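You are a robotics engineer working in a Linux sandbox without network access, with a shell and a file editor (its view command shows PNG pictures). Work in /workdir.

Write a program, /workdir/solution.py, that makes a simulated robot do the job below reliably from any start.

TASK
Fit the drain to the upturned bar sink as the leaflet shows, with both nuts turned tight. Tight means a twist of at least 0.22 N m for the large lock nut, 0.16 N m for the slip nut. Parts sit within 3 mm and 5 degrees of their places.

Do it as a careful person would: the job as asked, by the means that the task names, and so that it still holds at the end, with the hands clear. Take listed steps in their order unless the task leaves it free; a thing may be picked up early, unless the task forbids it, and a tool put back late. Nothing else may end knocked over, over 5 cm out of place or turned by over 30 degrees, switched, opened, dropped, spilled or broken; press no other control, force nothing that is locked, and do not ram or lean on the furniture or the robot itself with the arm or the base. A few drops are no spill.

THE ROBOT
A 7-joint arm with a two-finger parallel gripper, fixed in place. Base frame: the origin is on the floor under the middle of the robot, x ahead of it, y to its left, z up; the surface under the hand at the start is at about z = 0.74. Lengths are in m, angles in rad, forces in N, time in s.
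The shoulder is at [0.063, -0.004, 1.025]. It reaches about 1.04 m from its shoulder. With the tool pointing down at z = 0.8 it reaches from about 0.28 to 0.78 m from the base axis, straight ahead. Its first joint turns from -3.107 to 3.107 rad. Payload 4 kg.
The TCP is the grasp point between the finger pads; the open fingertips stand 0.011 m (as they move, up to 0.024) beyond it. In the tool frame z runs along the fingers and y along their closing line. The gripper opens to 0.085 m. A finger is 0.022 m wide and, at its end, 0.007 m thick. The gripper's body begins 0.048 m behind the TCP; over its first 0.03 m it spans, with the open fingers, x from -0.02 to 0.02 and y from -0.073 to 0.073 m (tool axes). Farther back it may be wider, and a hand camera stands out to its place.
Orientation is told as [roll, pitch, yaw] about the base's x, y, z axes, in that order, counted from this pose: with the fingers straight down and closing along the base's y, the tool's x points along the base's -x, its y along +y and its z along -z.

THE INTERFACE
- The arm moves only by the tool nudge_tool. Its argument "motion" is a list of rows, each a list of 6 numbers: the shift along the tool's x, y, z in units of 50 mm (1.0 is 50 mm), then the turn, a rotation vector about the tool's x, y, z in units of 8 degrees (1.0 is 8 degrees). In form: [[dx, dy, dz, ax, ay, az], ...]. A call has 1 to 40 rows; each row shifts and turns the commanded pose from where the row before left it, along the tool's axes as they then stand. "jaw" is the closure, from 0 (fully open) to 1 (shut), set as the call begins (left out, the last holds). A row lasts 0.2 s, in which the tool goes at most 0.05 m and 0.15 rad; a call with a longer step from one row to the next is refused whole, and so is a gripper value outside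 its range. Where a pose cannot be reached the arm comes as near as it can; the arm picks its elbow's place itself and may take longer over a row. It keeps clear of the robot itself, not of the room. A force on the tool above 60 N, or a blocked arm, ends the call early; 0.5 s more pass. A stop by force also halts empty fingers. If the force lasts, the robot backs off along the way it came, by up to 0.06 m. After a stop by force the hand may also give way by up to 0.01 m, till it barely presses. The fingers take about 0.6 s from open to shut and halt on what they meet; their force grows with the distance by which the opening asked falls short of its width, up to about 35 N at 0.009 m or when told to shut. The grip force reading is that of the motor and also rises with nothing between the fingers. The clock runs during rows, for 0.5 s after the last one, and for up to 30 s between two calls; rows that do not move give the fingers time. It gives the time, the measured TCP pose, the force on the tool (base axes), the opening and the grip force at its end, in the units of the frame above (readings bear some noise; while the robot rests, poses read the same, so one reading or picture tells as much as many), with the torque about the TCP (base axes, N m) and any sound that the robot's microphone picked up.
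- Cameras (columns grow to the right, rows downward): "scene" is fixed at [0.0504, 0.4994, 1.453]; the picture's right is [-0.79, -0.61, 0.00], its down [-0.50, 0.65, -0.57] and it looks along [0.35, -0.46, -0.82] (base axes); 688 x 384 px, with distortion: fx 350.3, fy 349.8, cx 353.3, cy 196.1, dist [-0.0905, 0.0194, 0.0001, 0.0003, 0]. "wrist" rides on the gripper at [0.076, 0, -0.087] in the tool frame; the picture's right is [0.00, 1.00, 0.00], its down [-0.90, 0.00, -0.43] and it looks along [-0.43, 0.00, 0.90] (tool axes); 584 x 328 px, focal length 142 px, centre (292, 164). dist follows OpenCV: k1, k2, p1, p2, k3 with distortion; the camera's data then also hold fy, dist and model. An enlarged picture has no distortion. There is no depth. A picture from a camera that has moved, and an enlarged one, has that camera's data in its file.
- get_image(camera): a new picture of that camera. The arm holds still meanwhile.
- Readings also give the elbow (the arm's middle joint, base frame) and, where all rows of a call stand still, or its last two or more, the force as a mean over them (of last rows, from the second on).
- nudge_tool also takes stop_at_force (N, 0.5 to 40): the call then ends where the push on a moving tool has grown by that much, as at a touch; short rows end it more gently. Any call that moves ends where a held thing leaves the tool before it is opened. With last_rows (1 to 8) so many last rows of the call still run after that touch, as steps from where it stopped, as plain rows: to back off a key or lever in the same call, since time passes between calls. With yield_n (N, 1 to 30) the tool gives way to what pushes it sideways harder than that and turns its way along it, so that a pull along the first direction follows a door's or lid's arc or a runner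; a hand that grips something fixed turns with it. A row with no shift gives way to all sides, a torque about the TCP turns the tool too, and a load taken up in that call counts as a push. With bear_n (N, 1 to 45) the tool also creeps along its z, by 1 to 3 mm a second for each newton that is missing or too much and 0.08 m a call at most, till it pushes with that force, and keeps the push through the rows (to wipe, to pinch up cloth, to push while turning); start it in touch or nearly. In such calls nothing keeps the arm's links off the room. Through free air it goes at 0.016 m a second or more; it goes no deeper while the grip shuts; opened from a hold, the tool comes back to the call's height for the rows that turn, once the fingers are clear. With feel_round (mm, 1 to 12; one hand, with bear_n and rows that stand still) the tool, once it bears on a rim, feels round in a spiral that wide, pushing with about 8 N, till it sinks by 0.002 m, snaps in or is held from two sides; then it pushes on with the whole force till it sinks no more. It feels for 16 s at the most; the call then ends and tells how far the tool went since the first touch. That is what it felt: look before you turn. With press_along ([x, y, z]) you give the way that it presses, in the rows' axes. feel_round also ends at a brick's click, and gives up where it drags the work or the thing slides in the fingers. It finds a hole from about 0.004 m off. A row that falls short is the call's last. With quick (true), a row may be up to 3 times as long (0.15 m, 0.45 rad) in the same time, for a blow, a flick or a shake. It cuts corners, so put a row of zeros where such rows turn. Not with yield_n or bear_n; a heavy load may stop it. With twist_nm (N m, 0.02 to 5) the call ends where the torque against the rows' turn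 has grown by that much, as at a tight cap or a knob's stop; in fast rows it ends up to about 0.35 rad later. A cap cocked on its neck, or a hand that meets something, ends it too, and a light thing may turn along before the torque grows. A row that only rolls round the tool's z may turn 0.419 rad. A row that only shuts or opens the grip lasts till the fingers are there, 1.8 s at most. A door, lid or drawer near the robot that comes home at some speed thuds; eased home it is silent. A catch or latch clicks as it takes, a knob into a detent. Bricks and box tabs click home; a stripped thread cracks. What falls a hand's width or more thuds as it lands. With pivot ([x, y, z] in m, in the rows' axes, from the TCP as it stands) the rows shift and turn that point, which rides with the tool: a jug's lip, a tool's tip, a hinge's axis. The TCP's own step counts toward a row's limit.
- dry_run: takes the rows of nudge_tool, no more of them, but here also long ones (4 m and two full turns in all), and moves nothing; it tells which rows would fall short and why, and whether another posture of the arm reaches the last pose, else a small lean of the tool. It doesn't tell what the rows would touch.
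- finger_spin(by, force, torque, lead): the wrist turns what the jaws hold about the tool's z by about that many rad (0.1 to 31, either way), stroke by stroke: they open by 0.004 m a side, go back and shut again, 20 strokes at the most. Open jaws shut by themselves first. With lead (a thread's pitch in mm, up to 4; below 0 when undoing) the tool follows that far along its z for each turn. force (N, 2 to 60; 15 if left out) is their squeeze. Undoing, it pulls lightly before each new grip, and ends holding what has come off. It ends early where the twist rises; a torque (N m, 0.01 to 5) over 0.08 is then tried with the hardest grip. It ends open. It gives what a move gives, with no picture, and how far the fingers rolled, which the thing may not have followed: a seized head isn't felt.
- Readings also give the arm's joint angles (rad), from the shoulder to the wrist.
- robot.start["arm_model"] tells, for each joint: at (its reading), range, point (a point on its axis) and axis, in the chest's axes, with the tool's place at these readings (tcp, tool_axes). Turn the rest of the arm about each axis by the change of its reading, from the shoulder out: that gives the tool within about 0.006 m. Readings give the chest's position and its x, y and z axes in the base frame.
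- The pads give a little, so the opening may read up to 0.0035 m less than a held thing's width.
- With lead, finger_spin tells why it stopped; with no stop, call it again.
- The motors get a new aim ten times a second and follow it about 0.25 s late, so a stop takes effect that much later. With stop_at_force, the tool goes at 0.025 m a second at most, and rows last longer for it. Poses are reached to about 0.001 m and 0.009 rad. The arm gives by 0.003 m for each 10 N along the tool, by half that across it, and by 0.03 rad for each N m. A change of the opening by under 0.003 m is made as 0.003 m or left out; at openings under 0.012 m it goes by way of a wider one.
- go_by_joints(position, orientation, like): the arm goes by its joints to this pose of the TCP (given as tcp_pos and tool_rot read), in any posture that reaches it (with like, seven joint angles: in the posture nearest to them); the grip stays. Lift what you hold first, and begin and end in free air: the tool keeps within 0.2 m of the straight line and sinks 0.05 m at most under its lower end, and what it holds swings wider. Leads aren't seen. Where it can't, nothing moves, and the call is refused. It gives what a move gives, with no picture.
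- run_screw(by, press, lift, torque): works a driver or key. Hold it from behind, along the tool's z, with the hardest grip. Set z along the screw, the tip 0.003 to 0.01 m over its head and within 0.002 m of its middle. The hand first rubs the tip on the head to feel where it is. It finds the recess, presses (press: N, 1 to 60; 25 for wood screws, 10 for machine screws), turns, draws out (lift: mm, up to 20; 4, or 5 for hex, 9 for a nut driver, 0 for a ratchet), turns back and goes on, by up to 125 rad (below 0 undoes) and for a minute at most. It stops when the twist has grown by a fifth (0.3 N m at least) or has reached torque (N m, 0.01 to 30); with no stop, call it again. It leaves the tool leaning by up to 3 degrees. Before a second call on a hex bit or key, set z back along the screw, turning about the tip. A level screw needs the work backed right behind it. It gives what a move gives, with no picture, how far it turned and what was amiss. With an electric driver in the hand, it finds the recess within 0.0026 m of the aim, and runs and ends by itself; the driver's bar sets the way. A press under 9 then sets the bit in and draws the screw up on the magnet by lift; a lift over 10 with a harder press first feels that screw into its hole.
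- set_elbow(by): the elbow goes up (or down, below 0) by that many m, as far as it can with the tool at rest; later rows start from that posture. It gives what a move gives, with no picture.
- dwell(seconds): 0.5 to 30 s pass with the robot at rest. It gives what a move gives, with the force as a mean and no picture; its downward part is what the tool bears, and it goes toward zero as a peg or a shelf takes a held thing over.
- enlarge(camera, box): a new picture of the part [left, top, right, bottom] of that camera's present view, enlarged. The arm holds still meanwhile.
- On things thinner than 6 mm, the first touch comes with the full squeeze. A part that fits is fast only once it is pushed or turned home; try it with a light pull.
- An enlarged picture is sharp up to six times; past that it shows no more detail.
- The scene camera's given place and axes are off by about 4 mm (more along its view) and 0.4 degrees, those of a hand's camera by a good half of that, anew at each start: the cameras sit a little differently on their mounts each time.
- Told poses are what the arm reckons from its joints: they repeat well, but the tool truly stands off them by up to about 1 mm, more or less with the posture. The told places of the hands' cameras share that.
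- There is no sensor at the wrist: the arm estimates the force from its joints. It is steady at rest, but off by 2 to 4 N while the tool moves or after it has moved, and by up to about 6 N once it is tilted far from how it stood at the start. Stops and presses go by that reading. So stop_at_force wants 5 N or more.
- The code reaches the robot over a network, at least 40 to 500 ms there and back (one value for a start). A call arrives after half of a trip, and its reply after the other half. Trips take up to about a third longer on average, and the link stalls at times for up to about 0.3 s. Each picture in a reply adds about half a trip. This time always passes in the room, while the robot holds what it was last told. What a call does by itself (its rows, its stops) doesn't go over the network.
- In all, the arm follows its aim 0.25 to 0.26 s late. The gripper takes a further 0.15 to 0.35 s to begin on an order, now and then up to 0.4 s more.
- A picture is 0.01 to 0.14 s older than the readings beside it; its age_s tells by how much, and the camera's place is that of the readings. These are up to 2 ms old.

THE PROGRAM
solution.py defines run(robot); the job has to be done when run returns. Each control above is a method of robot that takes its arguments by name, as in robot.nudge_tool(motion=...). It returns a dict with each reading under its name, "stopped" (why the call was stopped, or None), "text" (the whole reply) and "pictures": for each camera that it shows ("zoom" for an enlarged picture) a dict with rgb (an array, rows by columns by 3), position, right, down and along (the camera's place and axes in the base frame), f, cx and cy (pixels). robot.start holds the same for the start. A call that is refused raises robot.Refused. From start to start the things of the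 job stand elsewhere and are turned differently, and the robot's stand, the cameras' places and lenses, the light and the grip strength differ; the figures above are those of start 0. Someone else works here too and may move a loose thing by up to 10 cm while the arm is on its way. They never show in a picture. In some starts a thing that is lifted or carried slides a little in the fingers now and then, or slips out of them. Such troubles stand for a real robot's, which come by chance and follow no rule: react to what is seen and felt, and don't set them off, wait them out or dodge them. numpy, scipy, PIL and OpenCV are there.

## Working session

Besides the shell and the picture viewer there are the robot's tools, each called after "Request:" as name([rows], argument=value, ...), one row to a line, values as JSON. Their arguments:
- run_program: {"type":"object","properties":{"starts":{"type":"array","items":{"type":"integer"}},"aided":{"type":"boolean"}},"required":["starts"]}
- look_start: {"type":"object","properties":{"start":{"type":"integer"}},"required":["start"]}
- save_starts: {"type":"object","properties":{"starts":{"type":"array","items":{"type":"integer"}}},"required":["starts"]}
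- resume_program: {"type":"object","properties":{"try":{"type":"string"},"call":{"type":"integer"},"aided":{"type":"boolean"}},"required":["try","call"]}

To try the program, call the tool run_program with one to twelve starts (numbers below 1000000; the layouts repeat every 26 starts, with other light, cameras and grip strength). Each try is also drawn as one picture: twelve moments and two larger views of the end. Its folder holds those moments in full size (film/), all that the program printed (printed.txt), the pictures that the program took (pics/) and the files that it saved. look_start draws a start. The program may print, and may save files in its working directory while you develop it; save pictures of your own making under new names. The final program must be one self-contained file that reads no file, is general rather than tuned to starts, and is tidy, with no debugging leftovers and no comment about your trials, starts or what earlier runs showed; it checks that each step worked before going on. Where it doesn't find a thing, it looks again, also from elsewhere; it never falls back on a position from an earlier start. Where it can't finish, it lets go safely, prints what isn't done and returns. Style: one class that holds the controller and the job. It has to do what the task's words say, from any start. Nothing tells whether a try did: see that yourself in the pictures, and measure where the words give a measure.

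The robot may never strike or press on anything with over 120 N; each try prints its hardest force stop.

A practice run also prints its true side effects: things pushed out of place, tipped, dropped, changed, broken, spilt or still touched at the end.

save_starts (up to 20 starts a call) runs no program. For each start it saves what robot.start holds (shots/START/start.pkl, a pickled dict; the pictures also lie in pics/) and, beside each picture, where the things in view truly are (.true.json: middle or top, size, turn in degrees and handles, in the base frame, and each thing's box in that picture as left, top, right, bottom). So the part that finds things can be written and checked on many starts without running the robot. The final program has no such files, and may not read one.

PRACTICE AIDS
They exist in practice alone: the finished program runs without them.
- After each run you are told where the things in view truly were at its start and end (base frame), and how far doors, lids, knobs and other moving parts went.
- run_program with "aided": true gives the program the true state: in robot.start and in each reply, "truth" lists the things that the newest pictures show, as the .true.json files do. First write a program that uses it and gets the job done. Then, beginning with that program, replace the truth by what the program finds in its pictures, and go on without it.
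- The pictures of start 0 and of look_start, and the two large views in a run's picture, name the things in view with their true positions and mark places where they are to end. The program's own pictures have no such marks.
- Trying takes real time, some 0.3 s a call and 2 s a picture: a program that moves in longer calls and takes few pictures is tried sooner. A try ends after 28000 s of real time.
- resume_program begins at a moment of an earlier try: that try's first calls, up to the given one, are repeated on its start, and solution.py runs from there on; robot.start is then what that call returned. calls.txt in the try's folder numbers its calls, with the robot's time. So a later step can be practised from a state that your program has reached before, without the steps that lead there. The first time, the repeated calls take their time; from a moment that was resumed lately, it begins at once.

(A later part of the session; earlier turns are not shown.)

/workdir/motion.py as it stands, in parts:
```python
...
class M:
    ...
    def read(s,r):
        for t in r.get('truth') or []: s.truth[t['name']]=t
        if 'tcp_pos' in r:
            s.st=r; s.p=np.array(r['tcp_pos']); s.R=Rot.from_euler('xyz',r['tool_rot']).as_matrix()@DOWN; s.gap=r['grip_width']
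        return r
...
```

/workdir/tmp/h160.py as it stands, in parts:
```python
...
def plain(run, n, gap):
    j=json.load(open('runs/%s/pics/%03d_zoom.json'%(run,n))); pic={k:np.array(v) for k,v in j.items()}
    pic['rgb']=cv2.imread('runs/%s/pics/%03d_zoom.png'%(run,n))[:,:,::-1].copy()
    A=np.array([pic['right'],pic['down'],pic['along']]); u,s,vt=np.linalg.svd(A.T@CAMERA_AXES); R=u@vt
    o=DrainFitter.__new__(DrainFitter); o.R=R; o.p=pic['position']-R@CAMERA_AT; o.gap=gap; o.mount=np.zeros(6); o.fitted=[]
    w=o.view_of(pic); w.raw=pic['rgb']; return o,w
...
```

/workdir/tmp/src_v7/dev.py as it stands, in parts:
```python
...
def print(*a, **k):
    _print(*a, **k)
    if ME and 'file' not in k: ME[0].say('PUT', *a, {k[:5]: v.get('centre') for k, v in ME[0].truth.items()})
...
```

Request:
run_program(starts=[175,176,177,178,179,180,181,182,183,184,185,186], aided=false)

```text
start 175: the program ran to its end; ended at 698 s after 349 calls; force stops 0; side effects: none; picture: runs/059_start175/film.png
truly, at the start (base frame, m): rubber gasket middle [0.515, 0.165, 0.764], turned -90.0 degrees; fiber ring middle [0.605, 0.165, 0.763], turned -90.0 degrees; collared washer middle [0.648, -0.329, 0.761], turned 180.0 degrees; flanged tailpiece middle [0.628, -0.245, 0.791], turned 32.0 degrees; large lock nut middle [0.728, 0.167, 0.76], turned 63.0 degrees; slip nut middle [0.52, -0.336, 0.761], turned -107.0 degrees
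truly, at the end (base frame, m): rubber gasket middle [0.605, -0.05, 0.856], turned -96.0 degrees; fiber ring middle [0.605, -0.051, 0.859], turned 172.0 degrees; flanged tailpiece middle [0.604, -0.05, 0.93], turned 49.0 degrees; large lock nut middle [0.605, -0.05, 0.866], turned 26.0 degrees; slip nut middle [0.605, -0.05, 0.89], turned -78.0 degrees; upturned bar sink middle [0.605, -0.05, 0.822], turned -91.0 degrees; sink drain board middle [0.605, -0.05, 0.752], turned -90.0 degrees; leaflet middle [0.882, -0.09, 0.873], turned -90.0 degrees
Trouble with the lock nut: the lock nut is no longer where it was.
The drain is fitted and both nuts are tight.

start 176: the program ran to its end; ended at 923 s after 482 calls; force stops 0; side effects: none; picture: runs/059_start176/film.png
truly, at the start (base frame, m): rubber gasket middle [0.515, 0.015, 0.764], turned -90.0 degrees; fiber ring middle [0.605, 0.015, 0.763], turned -90.0 degrees; collared washer middle [0.517, -0.485, 0.761], turned 120.0 degrees; flanged tailpiece middle [0.725, -0.417, 0.791], turned -111.0 degrees; large lock nut middle [0.72, 0.014, 0.76], turned -139.0 degrees; slip nut middle [0.634, -0.438, 0.761], turned 149.0 degrees; upturned bar sink middle [0.605, -0.2, 0.822], turned -90.0 degrees; sink drain board middle [0.605, -0.2, 0.752], turned -90.0 degrees
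truly, at the end (base frame, m): rubber gasket middle [0.606, -0.2, 0.856], turned -114.0 degrees; fiber ring middle [0.606, -0.201, 0.859], turned 161.0 degrees; flanged tailpiece middle [0.605, -0.2, 0.93], turned -98.0 degrees; large lock nut middle [0.605, -0.201, 0.866], turned 149.0 degrees; slip nut middle [0.605, -0.201, 0.89], turned 153.0 degrees; upturned bar sink middle [0.605, -0.201, 0.822], turned -91.0 degrees; sink drain board middle [0.605, -0.201, 0.752], turned -90.0 degrees; leaflet middle [0.88, -0.2, 0.873], turned -90.0 degrees
The drain is fitted and both nuts are tight.

start 177: the program ran to its end; ended at 677 s after 339 calls; force stops 0; side effects: none; picture: runs/059_start177/film.png
truly, at the start (base frame, m): rubber gasket middle [0.515, 0.065, 0.764], turned -90.0 degrees; fiber ring middle [0.605, 0.065, 0.763], turned -90.0 degrees; collared washer middle [0.525, -0.328, 0.761], turned -123.0 degrees; flanged tailpiece middle [0.695, -0.365, 0.791], turned -90.0 degrees; large lock nut middle [0.697, 0.027, 0.76], turned 23.0 degrees; slip nut middle [0.59, -0.408, 0.761], turned 83.0 degrees
truly, at the end (base frame, m): rubber gasket middle [0.605, -0.151, 0.856], turned -105.0 degrees; fiber ring middle [0.605, -0.15, 0.859], turned 167.0 degrees; flanged tailpiece middle [0.606, -0.15, 0.93], turned -80.0 degrees; large lock nut middle [0.605, -0.15, 0.866], turned -39.0 degrees; slip nut middle [0.605, -0.15, 0.89], turned 101.0 degrees; upturned bar sink middle [0.605, -0.15, 0.822], turned -91.0 degrees; sink drain board middle [0.605, -0.15, 0.752], turned -90.0 degrees; leaflet middle [0.872, -0.144, 0.873], turned -89.0 degrees
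The drain is fitted and both nuts are tight.

start 178: the program ran to its end; ended at 760 s after 344 calls; force stops 0; side effects: none; picture: runs/059_start178/film.png
truly, at the start (base frame, m): rubber gasket middle [0.515, 0.015, 0.764], turned -90.0 degrees; fiber ring middle [0.605, 0.015, 0.763], turned -90.0 degrees; collared washer middle [0.511, -0.482, 0.761], turned 101.0 degrees; flanged tailpiece middle [0.732, -0.399, 0.791], turned 75.0 degrees; large lock nut middle [0.695, 0.015, 0.76], turned -90.0 degrees; slip nut middle [0.601, -0.455, 0.761], turned 26.0 degrees; upturned bar sink middle [0.605, -0.2, 0.822], turned -90.0 degrees; sink drain board middle [0.605, -0.2, 0.752], turned -90.0 degrees
truly, at the end (base frame, m): rubber gasket middle [0.604, -0.2, 0.856], turned -114.0 degrees; fiber ring middle [0.605, -0.2, 0.859], turned 161.0 degrees; flanged tailpiece middle [0.605, -0.2, 0.93], turned 85.0 degrees; large lock nut middle [0.605, -0.2, 0.866], turned -136.0 degrees; slip nut middle [0.605, -0.2, 0.89], turned 48.0 degrees; upturned bar sink middle [0.605, -0.2, 0.822], turned -91.0 degrees; sink drain board middle [0.605, -0.2, 0.752], turned -90.0 degrees; leaflet middle [0.877, -0.136, 0.873], turned -92.0 degrees
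The drain is fitted and both nuts are tight.

start 179: the program ran to its end; ended at 1144 s after 525 calls; force stops 0; side effects: none; picture: runs/059_start179/film.png
truly, at the start (base frame, m): rubber gasket middle [0.515, -0.085, 0.764], turned -90.0 degrees; fiber ring middle [0.605, -0.085, 0.763], turned -90.0 degrees; collared washer middle [0.485, -0.469, 0.761], turned 107.0 degrees; flanged tailpiece middle [0.618, -0.47, 0.791], turned 151.0 degrees; large lock nut middle [0.695, -0.085, 0.76], turned -90.0 degrees; slip nut middle [0.604, -0.553, 0.761], turned -164.0 degrees; upturned bar sink middle [0.605, -0.3, 0.822], turned -90.0 degrees
truly, at the end (base frame, m): rubber gasket middle [0.604, -0.299, 0.856], turned -122.0 degrees; fiber ring middle [0.603, -0.3, 0.859], turned -38.0 degrees; flanged tailpiece middle [0.603, -0.299, 0.93], turned -170.0 degrees; large lock nut middle [0.603, -0.3, 0.866], turned -106.0 degrees; slip nut middle [0.603, -0.3, 0.89], turned -148.0 degrees; upturned bar sink middle [0.603, -0.3, 0.822], turned -91.0 degrees; sink drain board middle [0.603, -0.3, 0.752], turned -90.0 degrees; leaflet middle [0.874, -0.269, 0.873], turned -91.0 degrees
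The drain is fitted and both nuts are tight.

start 180: the program ran to its end; ended at 870 s after 454 calls; force stops 0; side effects: none; picture: runs/059_start180/film.png
truly, at the start (base frame, m): rubber gasket middle [0.515, 0.015, 0.764], turned -90.0 degrees; fiber ring middle [0.605, 0.015, 0.763], turned -90.0 degrees; collared washer middle [0.528, -0.425, 0.761], turned 87.0 degrees; flanged tailpiece middle [0.72, -0.362, 0.791], turned -117.0 degrees; large lock nut middle [0.682, 0.001, 0.76], turned -172.0 degrees; slip nut middle [0.616, -0.483, 0.761], turned -77.0 degrees; upturned bar sink middle [0.605, -0.2, 0.822], turned -90.0 degrees; sink drain board middle [0.605, -0.2, 0.752], turned -90.0 degrees
truly, at the end (base frame, m): rubber gasket middle [0.605, -0.2, 0.856], turned -114.0 degrees; fiber ring middle [0.605, -0.2, 0.859], turned 168.0 degrees; flanged tailpiece middle [0.605, -0.2, 0.93], turned -105.0 degrees; large lock nut middle [0.605, -0.2, 0.866], turned 163.0 degrees; slip nut middle [0.605, -0.2, 0.89], turned -84.0 degrees; upturned bar sink middle [0.605, -0.2, 0.822], turned -91.0 degrees; sink drain board middle [0.605, -0.2, 0.752], turned -90.0 degrees; leaflet middle [0.881, -0.204, 0.873], turned -89.0 degrees
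Trouble with the slip nut: the slip nut is no longer where it was.
The drain is fitted and both nuts are tight.

start 181: the program ran to its end; ended at 682 s after 329 calls; force stops 0; side effects: none; picture: runs/059_start181/film.png
truly, at the start (base frame, m): rubber gasket middle [0.515, 0.265, 0.764], turned -90.0 degrees; fiber ring middle [0.605, 0.265, 0.763], turned -90.0 degrees; collared washer middle [0.519, -0.114, 0.761], turned 3.0 degrees; flanged tailpiece middle [0.663, -0.118, 0.791], turned -92.0 degrees; large lock nut middle [0.708, 0.237, 0.76], turned 102.0 degrees; slip nut middle [0.59, -0.187, 0.761], turned 35.0 degrees; upturned bar sink middle [0.605, 0.05, 0.822], turned -90.0 degrees
truly, at the end (base frame, m): rubber gasket middle [0.605, 0.05, 0.856], turned -85.0 degrees; fiber ring middle [0.605, 0.05, 0.859], turned -170.0 degrees; flanged tailpiece middle [0.605, 0.049, 0.93], turned -36.0 degrees; large lock nut middle [0.605, 0.05, 0.866], turned 65.0 degrees; slip nut middle [0.605, 0.05, 0.89], turned 58.0 degrees; upturned bar sink middle [0.605, 0.05, 0.822], turned -91.0 degrees; sink drain board middle [0.605, 0.05, 0.752], turned -90.0 degrees; leaflet middle [0.88, 0.076, 0.873], turned -92.0 degrees
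The drain is fitted and both nuts are tight.

start 182: the program ran to its end; ended at 881 s after 392 calls; force stops 0; side effects: none; picture: runs/059_start182/film.png
truly, at the start (base frame, m): rubber gasket middle [0.685, -0.165, 0.764], turned 90.0 degrees; fiber ring middle [0.595, -0.165, 0.763], turned 90.0 degrees; collared washer middle [0.7, 0.213, 0.761], turned -73.0 degrees; flanged tailpiece middle [0.505, 0.265, 0.791], turned 90.0 degrees; large lock nut middle [0.507, -0.129, 0.76], turned 68.0 degrees; slip nut middle [0.672, 0.289, 0.761], turned -45.0 degrees; leaflet middle [0.323, 0.038, 0.873], turned 90.0 degrees; upturned bar sink middle [0.595, 0.05, 0.822], turned 90.0 degrees; scrap tray middle [0.6, 0.495, 0.753], turned 90.0 degrees
truly, at the end (base frame, m): rubber gasket middle [0.595, 0.05, 0.856], turned 95.0 degrees; fiber ring middle [0.595, 0.051, 0.859], turned 180.0 degrees; flanged tailpiece middle [0.594, 0.051, 0.93], turned 64.0 degrees; large lock nut middle [0.595, 0.05, 0.866], turned 111.0 degrees; slip nut middle [0.595, 0.05, 0.89], turned -39.0 degrees; upturned bar sink middle [0.595, 0.05, 0.822], turned 89.0 degrees; sink drain board middle [0.595, 0.05, 0.752], turned 90.0 degrees; leaflet middle [0.323, 0.038, 0.873], turned 90.0 degrees
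Trouble with the slip nut: the slip nut is no longer where it was.
Trouble with the slip nut: stopped in row 3: the held thing left the tool; the commanded pose is now the measured one.
The drain is fitted and both nuts are tight.

start 183: the program ran to its end; ended at 817 s after 429 calls; force stops 0; side effects: none; picture: runs/059_start183/film.png
truly, at the start (base frame, m): rubber gasket middle [0.515, -0.035, 0.764], turned -90.0 degrees; fiber ring middle [0.605, -0.035, 0.763], turned -90.0 degrees; collared washer middle [0.518, -0.525, 0.761], turned 12.0 degrees; flanged tailpiece middle [0.748, -0.431, 0.791], turned 14.0 degrees; large lock nut middle [0.723, -0.057, 0.76], turned -29.0 degrees; slip nut middle [0.622, -0.526, 0.761], turned 36.0 degrees
truly, at the end (base frame, m): rubber gasket middle [0.604, -0.25, 0.856], turned -121.0 degrees; fiber ring middle [0.605, -0.249, 0.859], turned 156.0 degrees; flanged tailpiece middle [0.605, -0.249, 0.93], turned 21.0 degrees; large lock nut middle [0.605, -0.25, 0.866], turned -15.0 degrees; slip nut middle [0.605, -0.25, 0.89], turned 50.0 degrees; upturned bar sink middle [0.605, -0.25, 0.822], turned -91.0 degrees; sink drain board middle [0.605, -0.25, 0.752], turned -90.0 degrees; leaflet middle [0.88, -0.25, 0.873], turned -90.0 degrees
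The drain is fitted and both nuts are tight.

start 184: the program ran to its end; ended at 696 s after 344 calls; force stops 0; side effects: none; picture: runs/059_start184/film.png
truly, at the start (base frame, m): rubber gasket middle [0.735, -0.115, 0.764], turned 90.0 degrees; fiber ring middle [0.645, -0.115, 0.763], turned 90.0 degrees; collared washer middle [0.532, 0.374, 0.761], turned -94.0 degrees; flanged tailpiece middle [0.555, 0.315, 0.791], turned 90.0 degrees; large lock nut middle [0.53, -0.093, 0.76], turned 131.0 degrees; slip nut middle [0.643, 0.271, 0.761], turned 49.0 degrees; leaflet middle [0.371, 0.078, 0.873], turned 89.0 degrees
truly, at the end (base frame, m): rubber gasket middle [0.645, 0.1, 0.856], turned 98.0 degrees; fiber ring middle [0.645, 0.1, 0.859], turned -170.0 degrees; flanged tailpiece middle [0.645, 0.1, 0.93], turned 67.0 degrees; large lock nut middle [0.645, 0.1, 0.866], turned 137.0 degrees; slip nut middle [0.645, 0.1, 0.89], turned 31.0 degrees; upturned bar sink middle [0.645, 0.1, 0.822], turned 89.0 degrees; sink drain board middle [0.645, 0.1, 0.752], turned 90.0 degrees; leaflet middle [0.371, 0.078, 0.873], turned 89.0 degrees
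Trouble with the slip nut: the slip nut is no longer where it was.
The drain is fitted and both nuts are tight.

start 185: the program ran to its end; ended at 762 s after 345 calls; force stops 0; side effects: none; picture: runs/059_start185/film.png
truly, at the start (base frame, m): rubber gasket middle [0.565, 0.015, 0.764], turned -90.0 degrees; fiber ring middle [0.655, 0.015, 0.763], turned -90.0 degrees; collared washer middle [0.575, -0.388, 0.761], turned -54.0 degrees; flanged tailpiece middle [0.678, -0.375, 0.791], turned 165.0 degrees; large lock nut middle [0.745, 0.015, 0.76], turned -90.0 degrees; slip nut middle [0.618, -0.484, 0.761], turned -24.0 degrees; upturned bar sink middle [0.655, -0.2, 0.822], turned -90.0 degrees; sink drain board middle [0.655, -0.2, 0.752], turned -90.0 degrees
truly, at the end (base frame, m): rubber gasket middle [0.654, -0.2, 0.856], turned -112.0 degrees; fiber ring middle [0.655, -0.2, 0.859], turned 163.0 degrees; flanged tailpiece middle [0.654, -0.2, 0.93], turned -165.0 degrees; large lock nut middle [0.655, -0.2, 0.866], turned -131.0 degrees; slip nut middle [0.655, -0.2, 0.89], turned -3.0 degrees; upturned bar sink middle [0.655, -0.2, 0.822], turned -91.0 degrees; sink drain board middle [0.655, -0.2, 0.752], turned -90.0 degrees; leaflet middle [0.93, -0.2, 0.873], turned -90.0 degrees
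The drain is fitted and both nuts are tight.

start 186: the program ran to its end; ended at 767 s after 342 calls; force stops 0; side effects: none; picture: runs/059_start186/film.png
truly, at the start (base frame, m): rubber gasket middle [0.515, -0.085, 0.764], turned -90.0 degrees; fiber ring middle [0.605, -0.085, 0.763], turned -90.0 degrees; collared washer middle [0.484, -0.478, 0.761], turned -28.0 degrees; flanged tailpiece middle [0.695, -0.515, 0.791], turned -90.0 degrees; large lock nut middle [0.695, -0.085, 0.76], turned -90.0 degrees; slip nut middle [0.591, -0.488, 0.761], turned -108.0 degrees; upturned bar sink middle [0.605, -0.3, 0.822], turned -90.0 degrees; sink drain board middle [0.605, -0.3, 0.752], turned -90.0 degrees
truly, at the end (base frame, m): rubber gasket middle [0.604, -0.299, 0.856], turned -123.0 degrees; fiber ring middle [0.604, -0.299, 0.859], turned -37.0 degrees; flanged tailpiece middle [0.604, -0.299, 0.93], turned -76.0 degrees; large lock nut middle [0.604, -0.3, 0.866], turned -107.0 degrees; slip nut middle [0.604, -0.3, 0.89], turned -79.0 degrees; upturned bar sink middle [0.604, -0.3, 0.822], turned -90.0 degrees; sink drain board middle [0.605, -0.3, 0.752], turned -90.0 degrees; leaflet middle [0.869, -0.3, 0.873], turned -89.0 degrees
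The drain is fitted and both nuts are tight.
```

```bash
cd /workdir; for r in 059_start179 059_start176; do ls runs/$r/pics | grep zoom.png | sed 's/_zoom.png//' | tr '\n' ' '; echo; grep "enlarge\|go_by" runs/$r/calls.txt | awk '{printf "%s%s@%s ", ($4=="go_by_joints"?"\nJ":""), $1, int($2)}'; echo; echo; done
```

```text
008 010 013 016 019 024 028 039 045 053 056 061 064 066 076 088 093 100 104 109 111 113 120 124 135 139 146 149 154 156 158 168 213 222 227 233 236 241 243 245 254 265 269 276 279 283 286 288 297 308 312 318 322 326 328 330 341 507 577 

J2@9 6@25 8@28 10@34 12@40 14@45 18@54 21@64 
J24@75 28@81 32@94 38@107 41@112 45@122 47@125 49@128 57@141 
J62@153 66@160 70@174 76@186 79@195 83@205 85@207 87@210 93@220 97@226 
J101@237 105@244 109@255 115@267 118@272 122@281 124@284 126@287 135@302 174@439 
J178@449 182@457 186@467 192@480 195@486 199@497 201@500 203@503 212@518 
J217@529 221@537 225@547 231@562 234@567 238@580 240@585 242@588 251@605 
J256@616 260@623 264@632 270@644 273@649 277@662 279@665 281@668 291@692 450@1025 518@1140 

009 011 014 016 019 025 029 037 042 050 053 059 061 064 073 088 096 101 108 112 117 119 121 128 132 140 145 152 155 159 162 164 174 217 226 231 237 240 245 247 249 258 267 271 278 281 285 287 289 299 307 312 318 321 326 328 330 340 532 

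J3@10 7@23 9@26 11@31 13@36 15@41 19@49 22@58 
J24@65 28@70 32@82 38@93 41@98 45@107 47@109 49@111 57@122 69@141 
J72@149 76@155 80@168 86@178 89@182 93@193 95@195 97@197 103@205 107@210 
J110@218 114@224 118@235 124@245 127@249 131@258 133@260 135@262 144@275 181@400 
J185@409 189@416 193@424 199@435 202@440 206@451 208@454 210@456 219@468 
J223@477 227@484 231@491 237@505 240@509 244@522 246@526 248@528 257@543 
J261@551 265@558 269@566 275@577 278@582 282@593 284@595 286@597 296@619 480@920 
```

View /workdir/runs/059_start179/film.png

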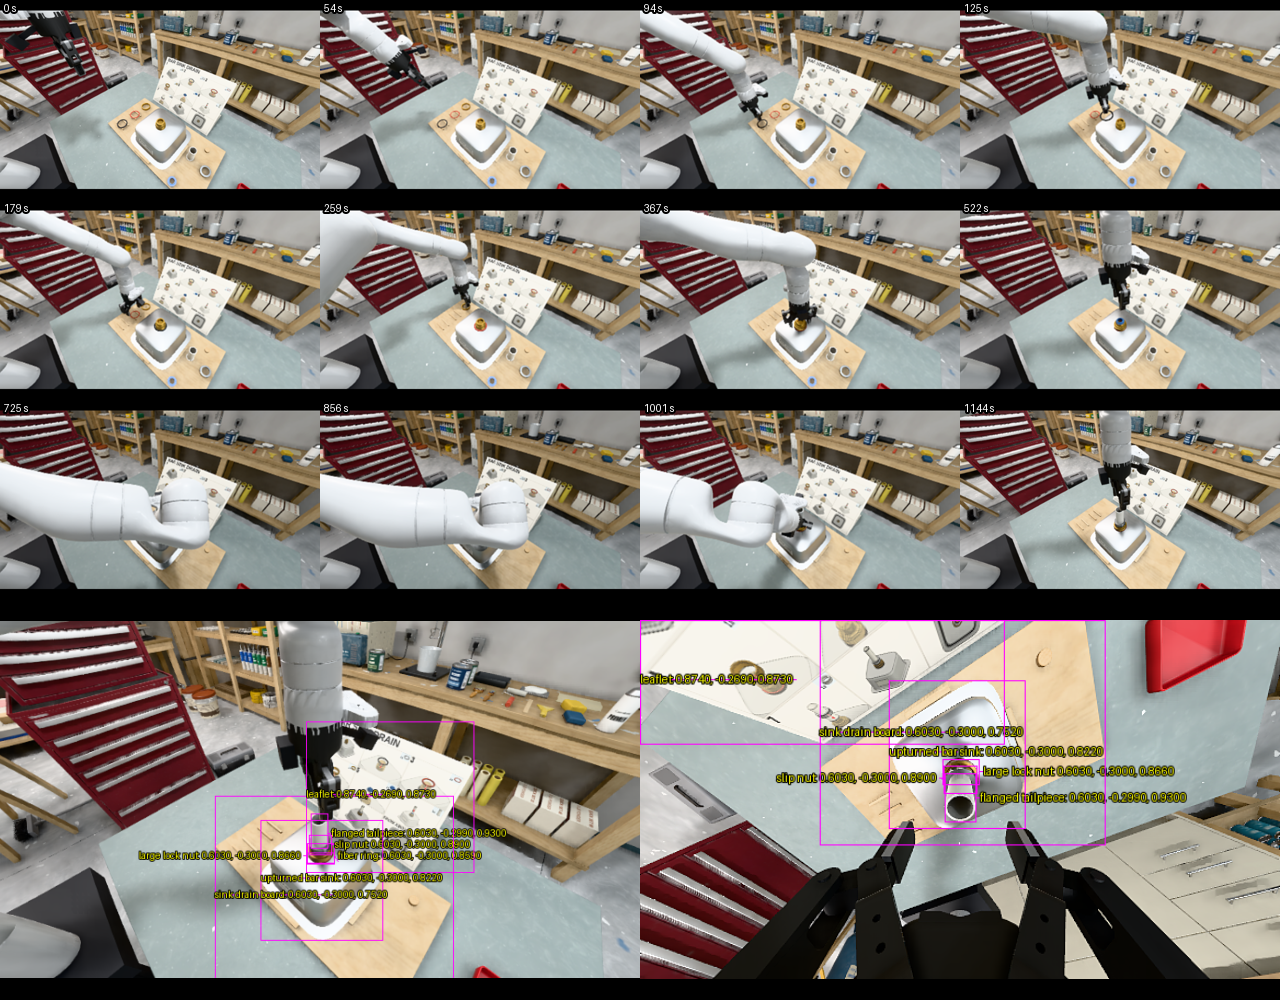

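```bash
cd /workdir && cmp solution.py tmp/final_v7.py && echo same && wc -l solution.py && python -c "import ast;ast.parse(open('solution.py').read());print('parses')" && grep -nE "truth|open\(|imwrite|pickle|\.save\(|start [0-9]|trial|debug|TODO" solution.py; grep -nE "^class |^def |^import |^from " solution.py; ls -d */ | head -30
```

```text
same
919 solution.py
parses
6:from types import SimpleNamespace
8:import cv2
9:import numpy as np
10:from scipy.spatial.transform import Rotation
16:def unit(v):
20:def turn(vector):
24:def tilt(start, end):
31:def slant(axis):
36:def leaning(degrees, count):
42:def wrap(angle):
46:def grid(*axes):
50:def span(half, step):
55:def attitude(heading, lean=0.0):
60:def bearing(point):
64:def heading_of(R):
69:def turned_part(name, profile, **traits):
144:class DrainFitter:
918:def run(robot):
__pycache__/
pics/
runs/
shots/
src/
start0/
tmp/
```

```bash
cd /workdir && for d in $(find . -maxdepth 2 -type d -name '059_start*' | sort); do echo "== $d"; cat $d/printed.txt; done
```

```text
== ./runs/059_start175
Trouble with the lock nut: the lock nut is no longer where it was.
The drain is fitted and both nuts are tight.
== ./runs/059_start176
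The drain is fitted and both nuts are tight.
== ./runs/059_start177
The drain is fitted and both nuts are tight.
== ./runs/059_start178
The drain is fitted and both nuts are tight.
== ./runs/059_start179
The drain is fitted and both nuts are tight.
== ./runs/059_start180
Trouble with the slip nut: the slip nut is no longer where it was.
The drain is fitted and both nuts are tight.
== ./runs/059_start181
The drain is fitted and both nuts are tight.
== ./runs/059_start182
Trouble with the slip nut: the slip nut is no longer where it was.
Trouble with the slip nut: stopped in row 3: the held thing left the tool; the commanded pose is now the measured one.
The drain is fitted and both nuts are tight.
== ./runs/059_start183
The drain is fitted and both nuts are tight.
== ./runs/059_start184
Trouble with the slip nut: the slip nut is no longer where it was.
The drain is fitted and both nuts are tight.
== ./runs/059_start185
The drain is fitted and both nuts are tight.
== ./runs/059_start186
The drain is fitted and both nuts are tight.
```

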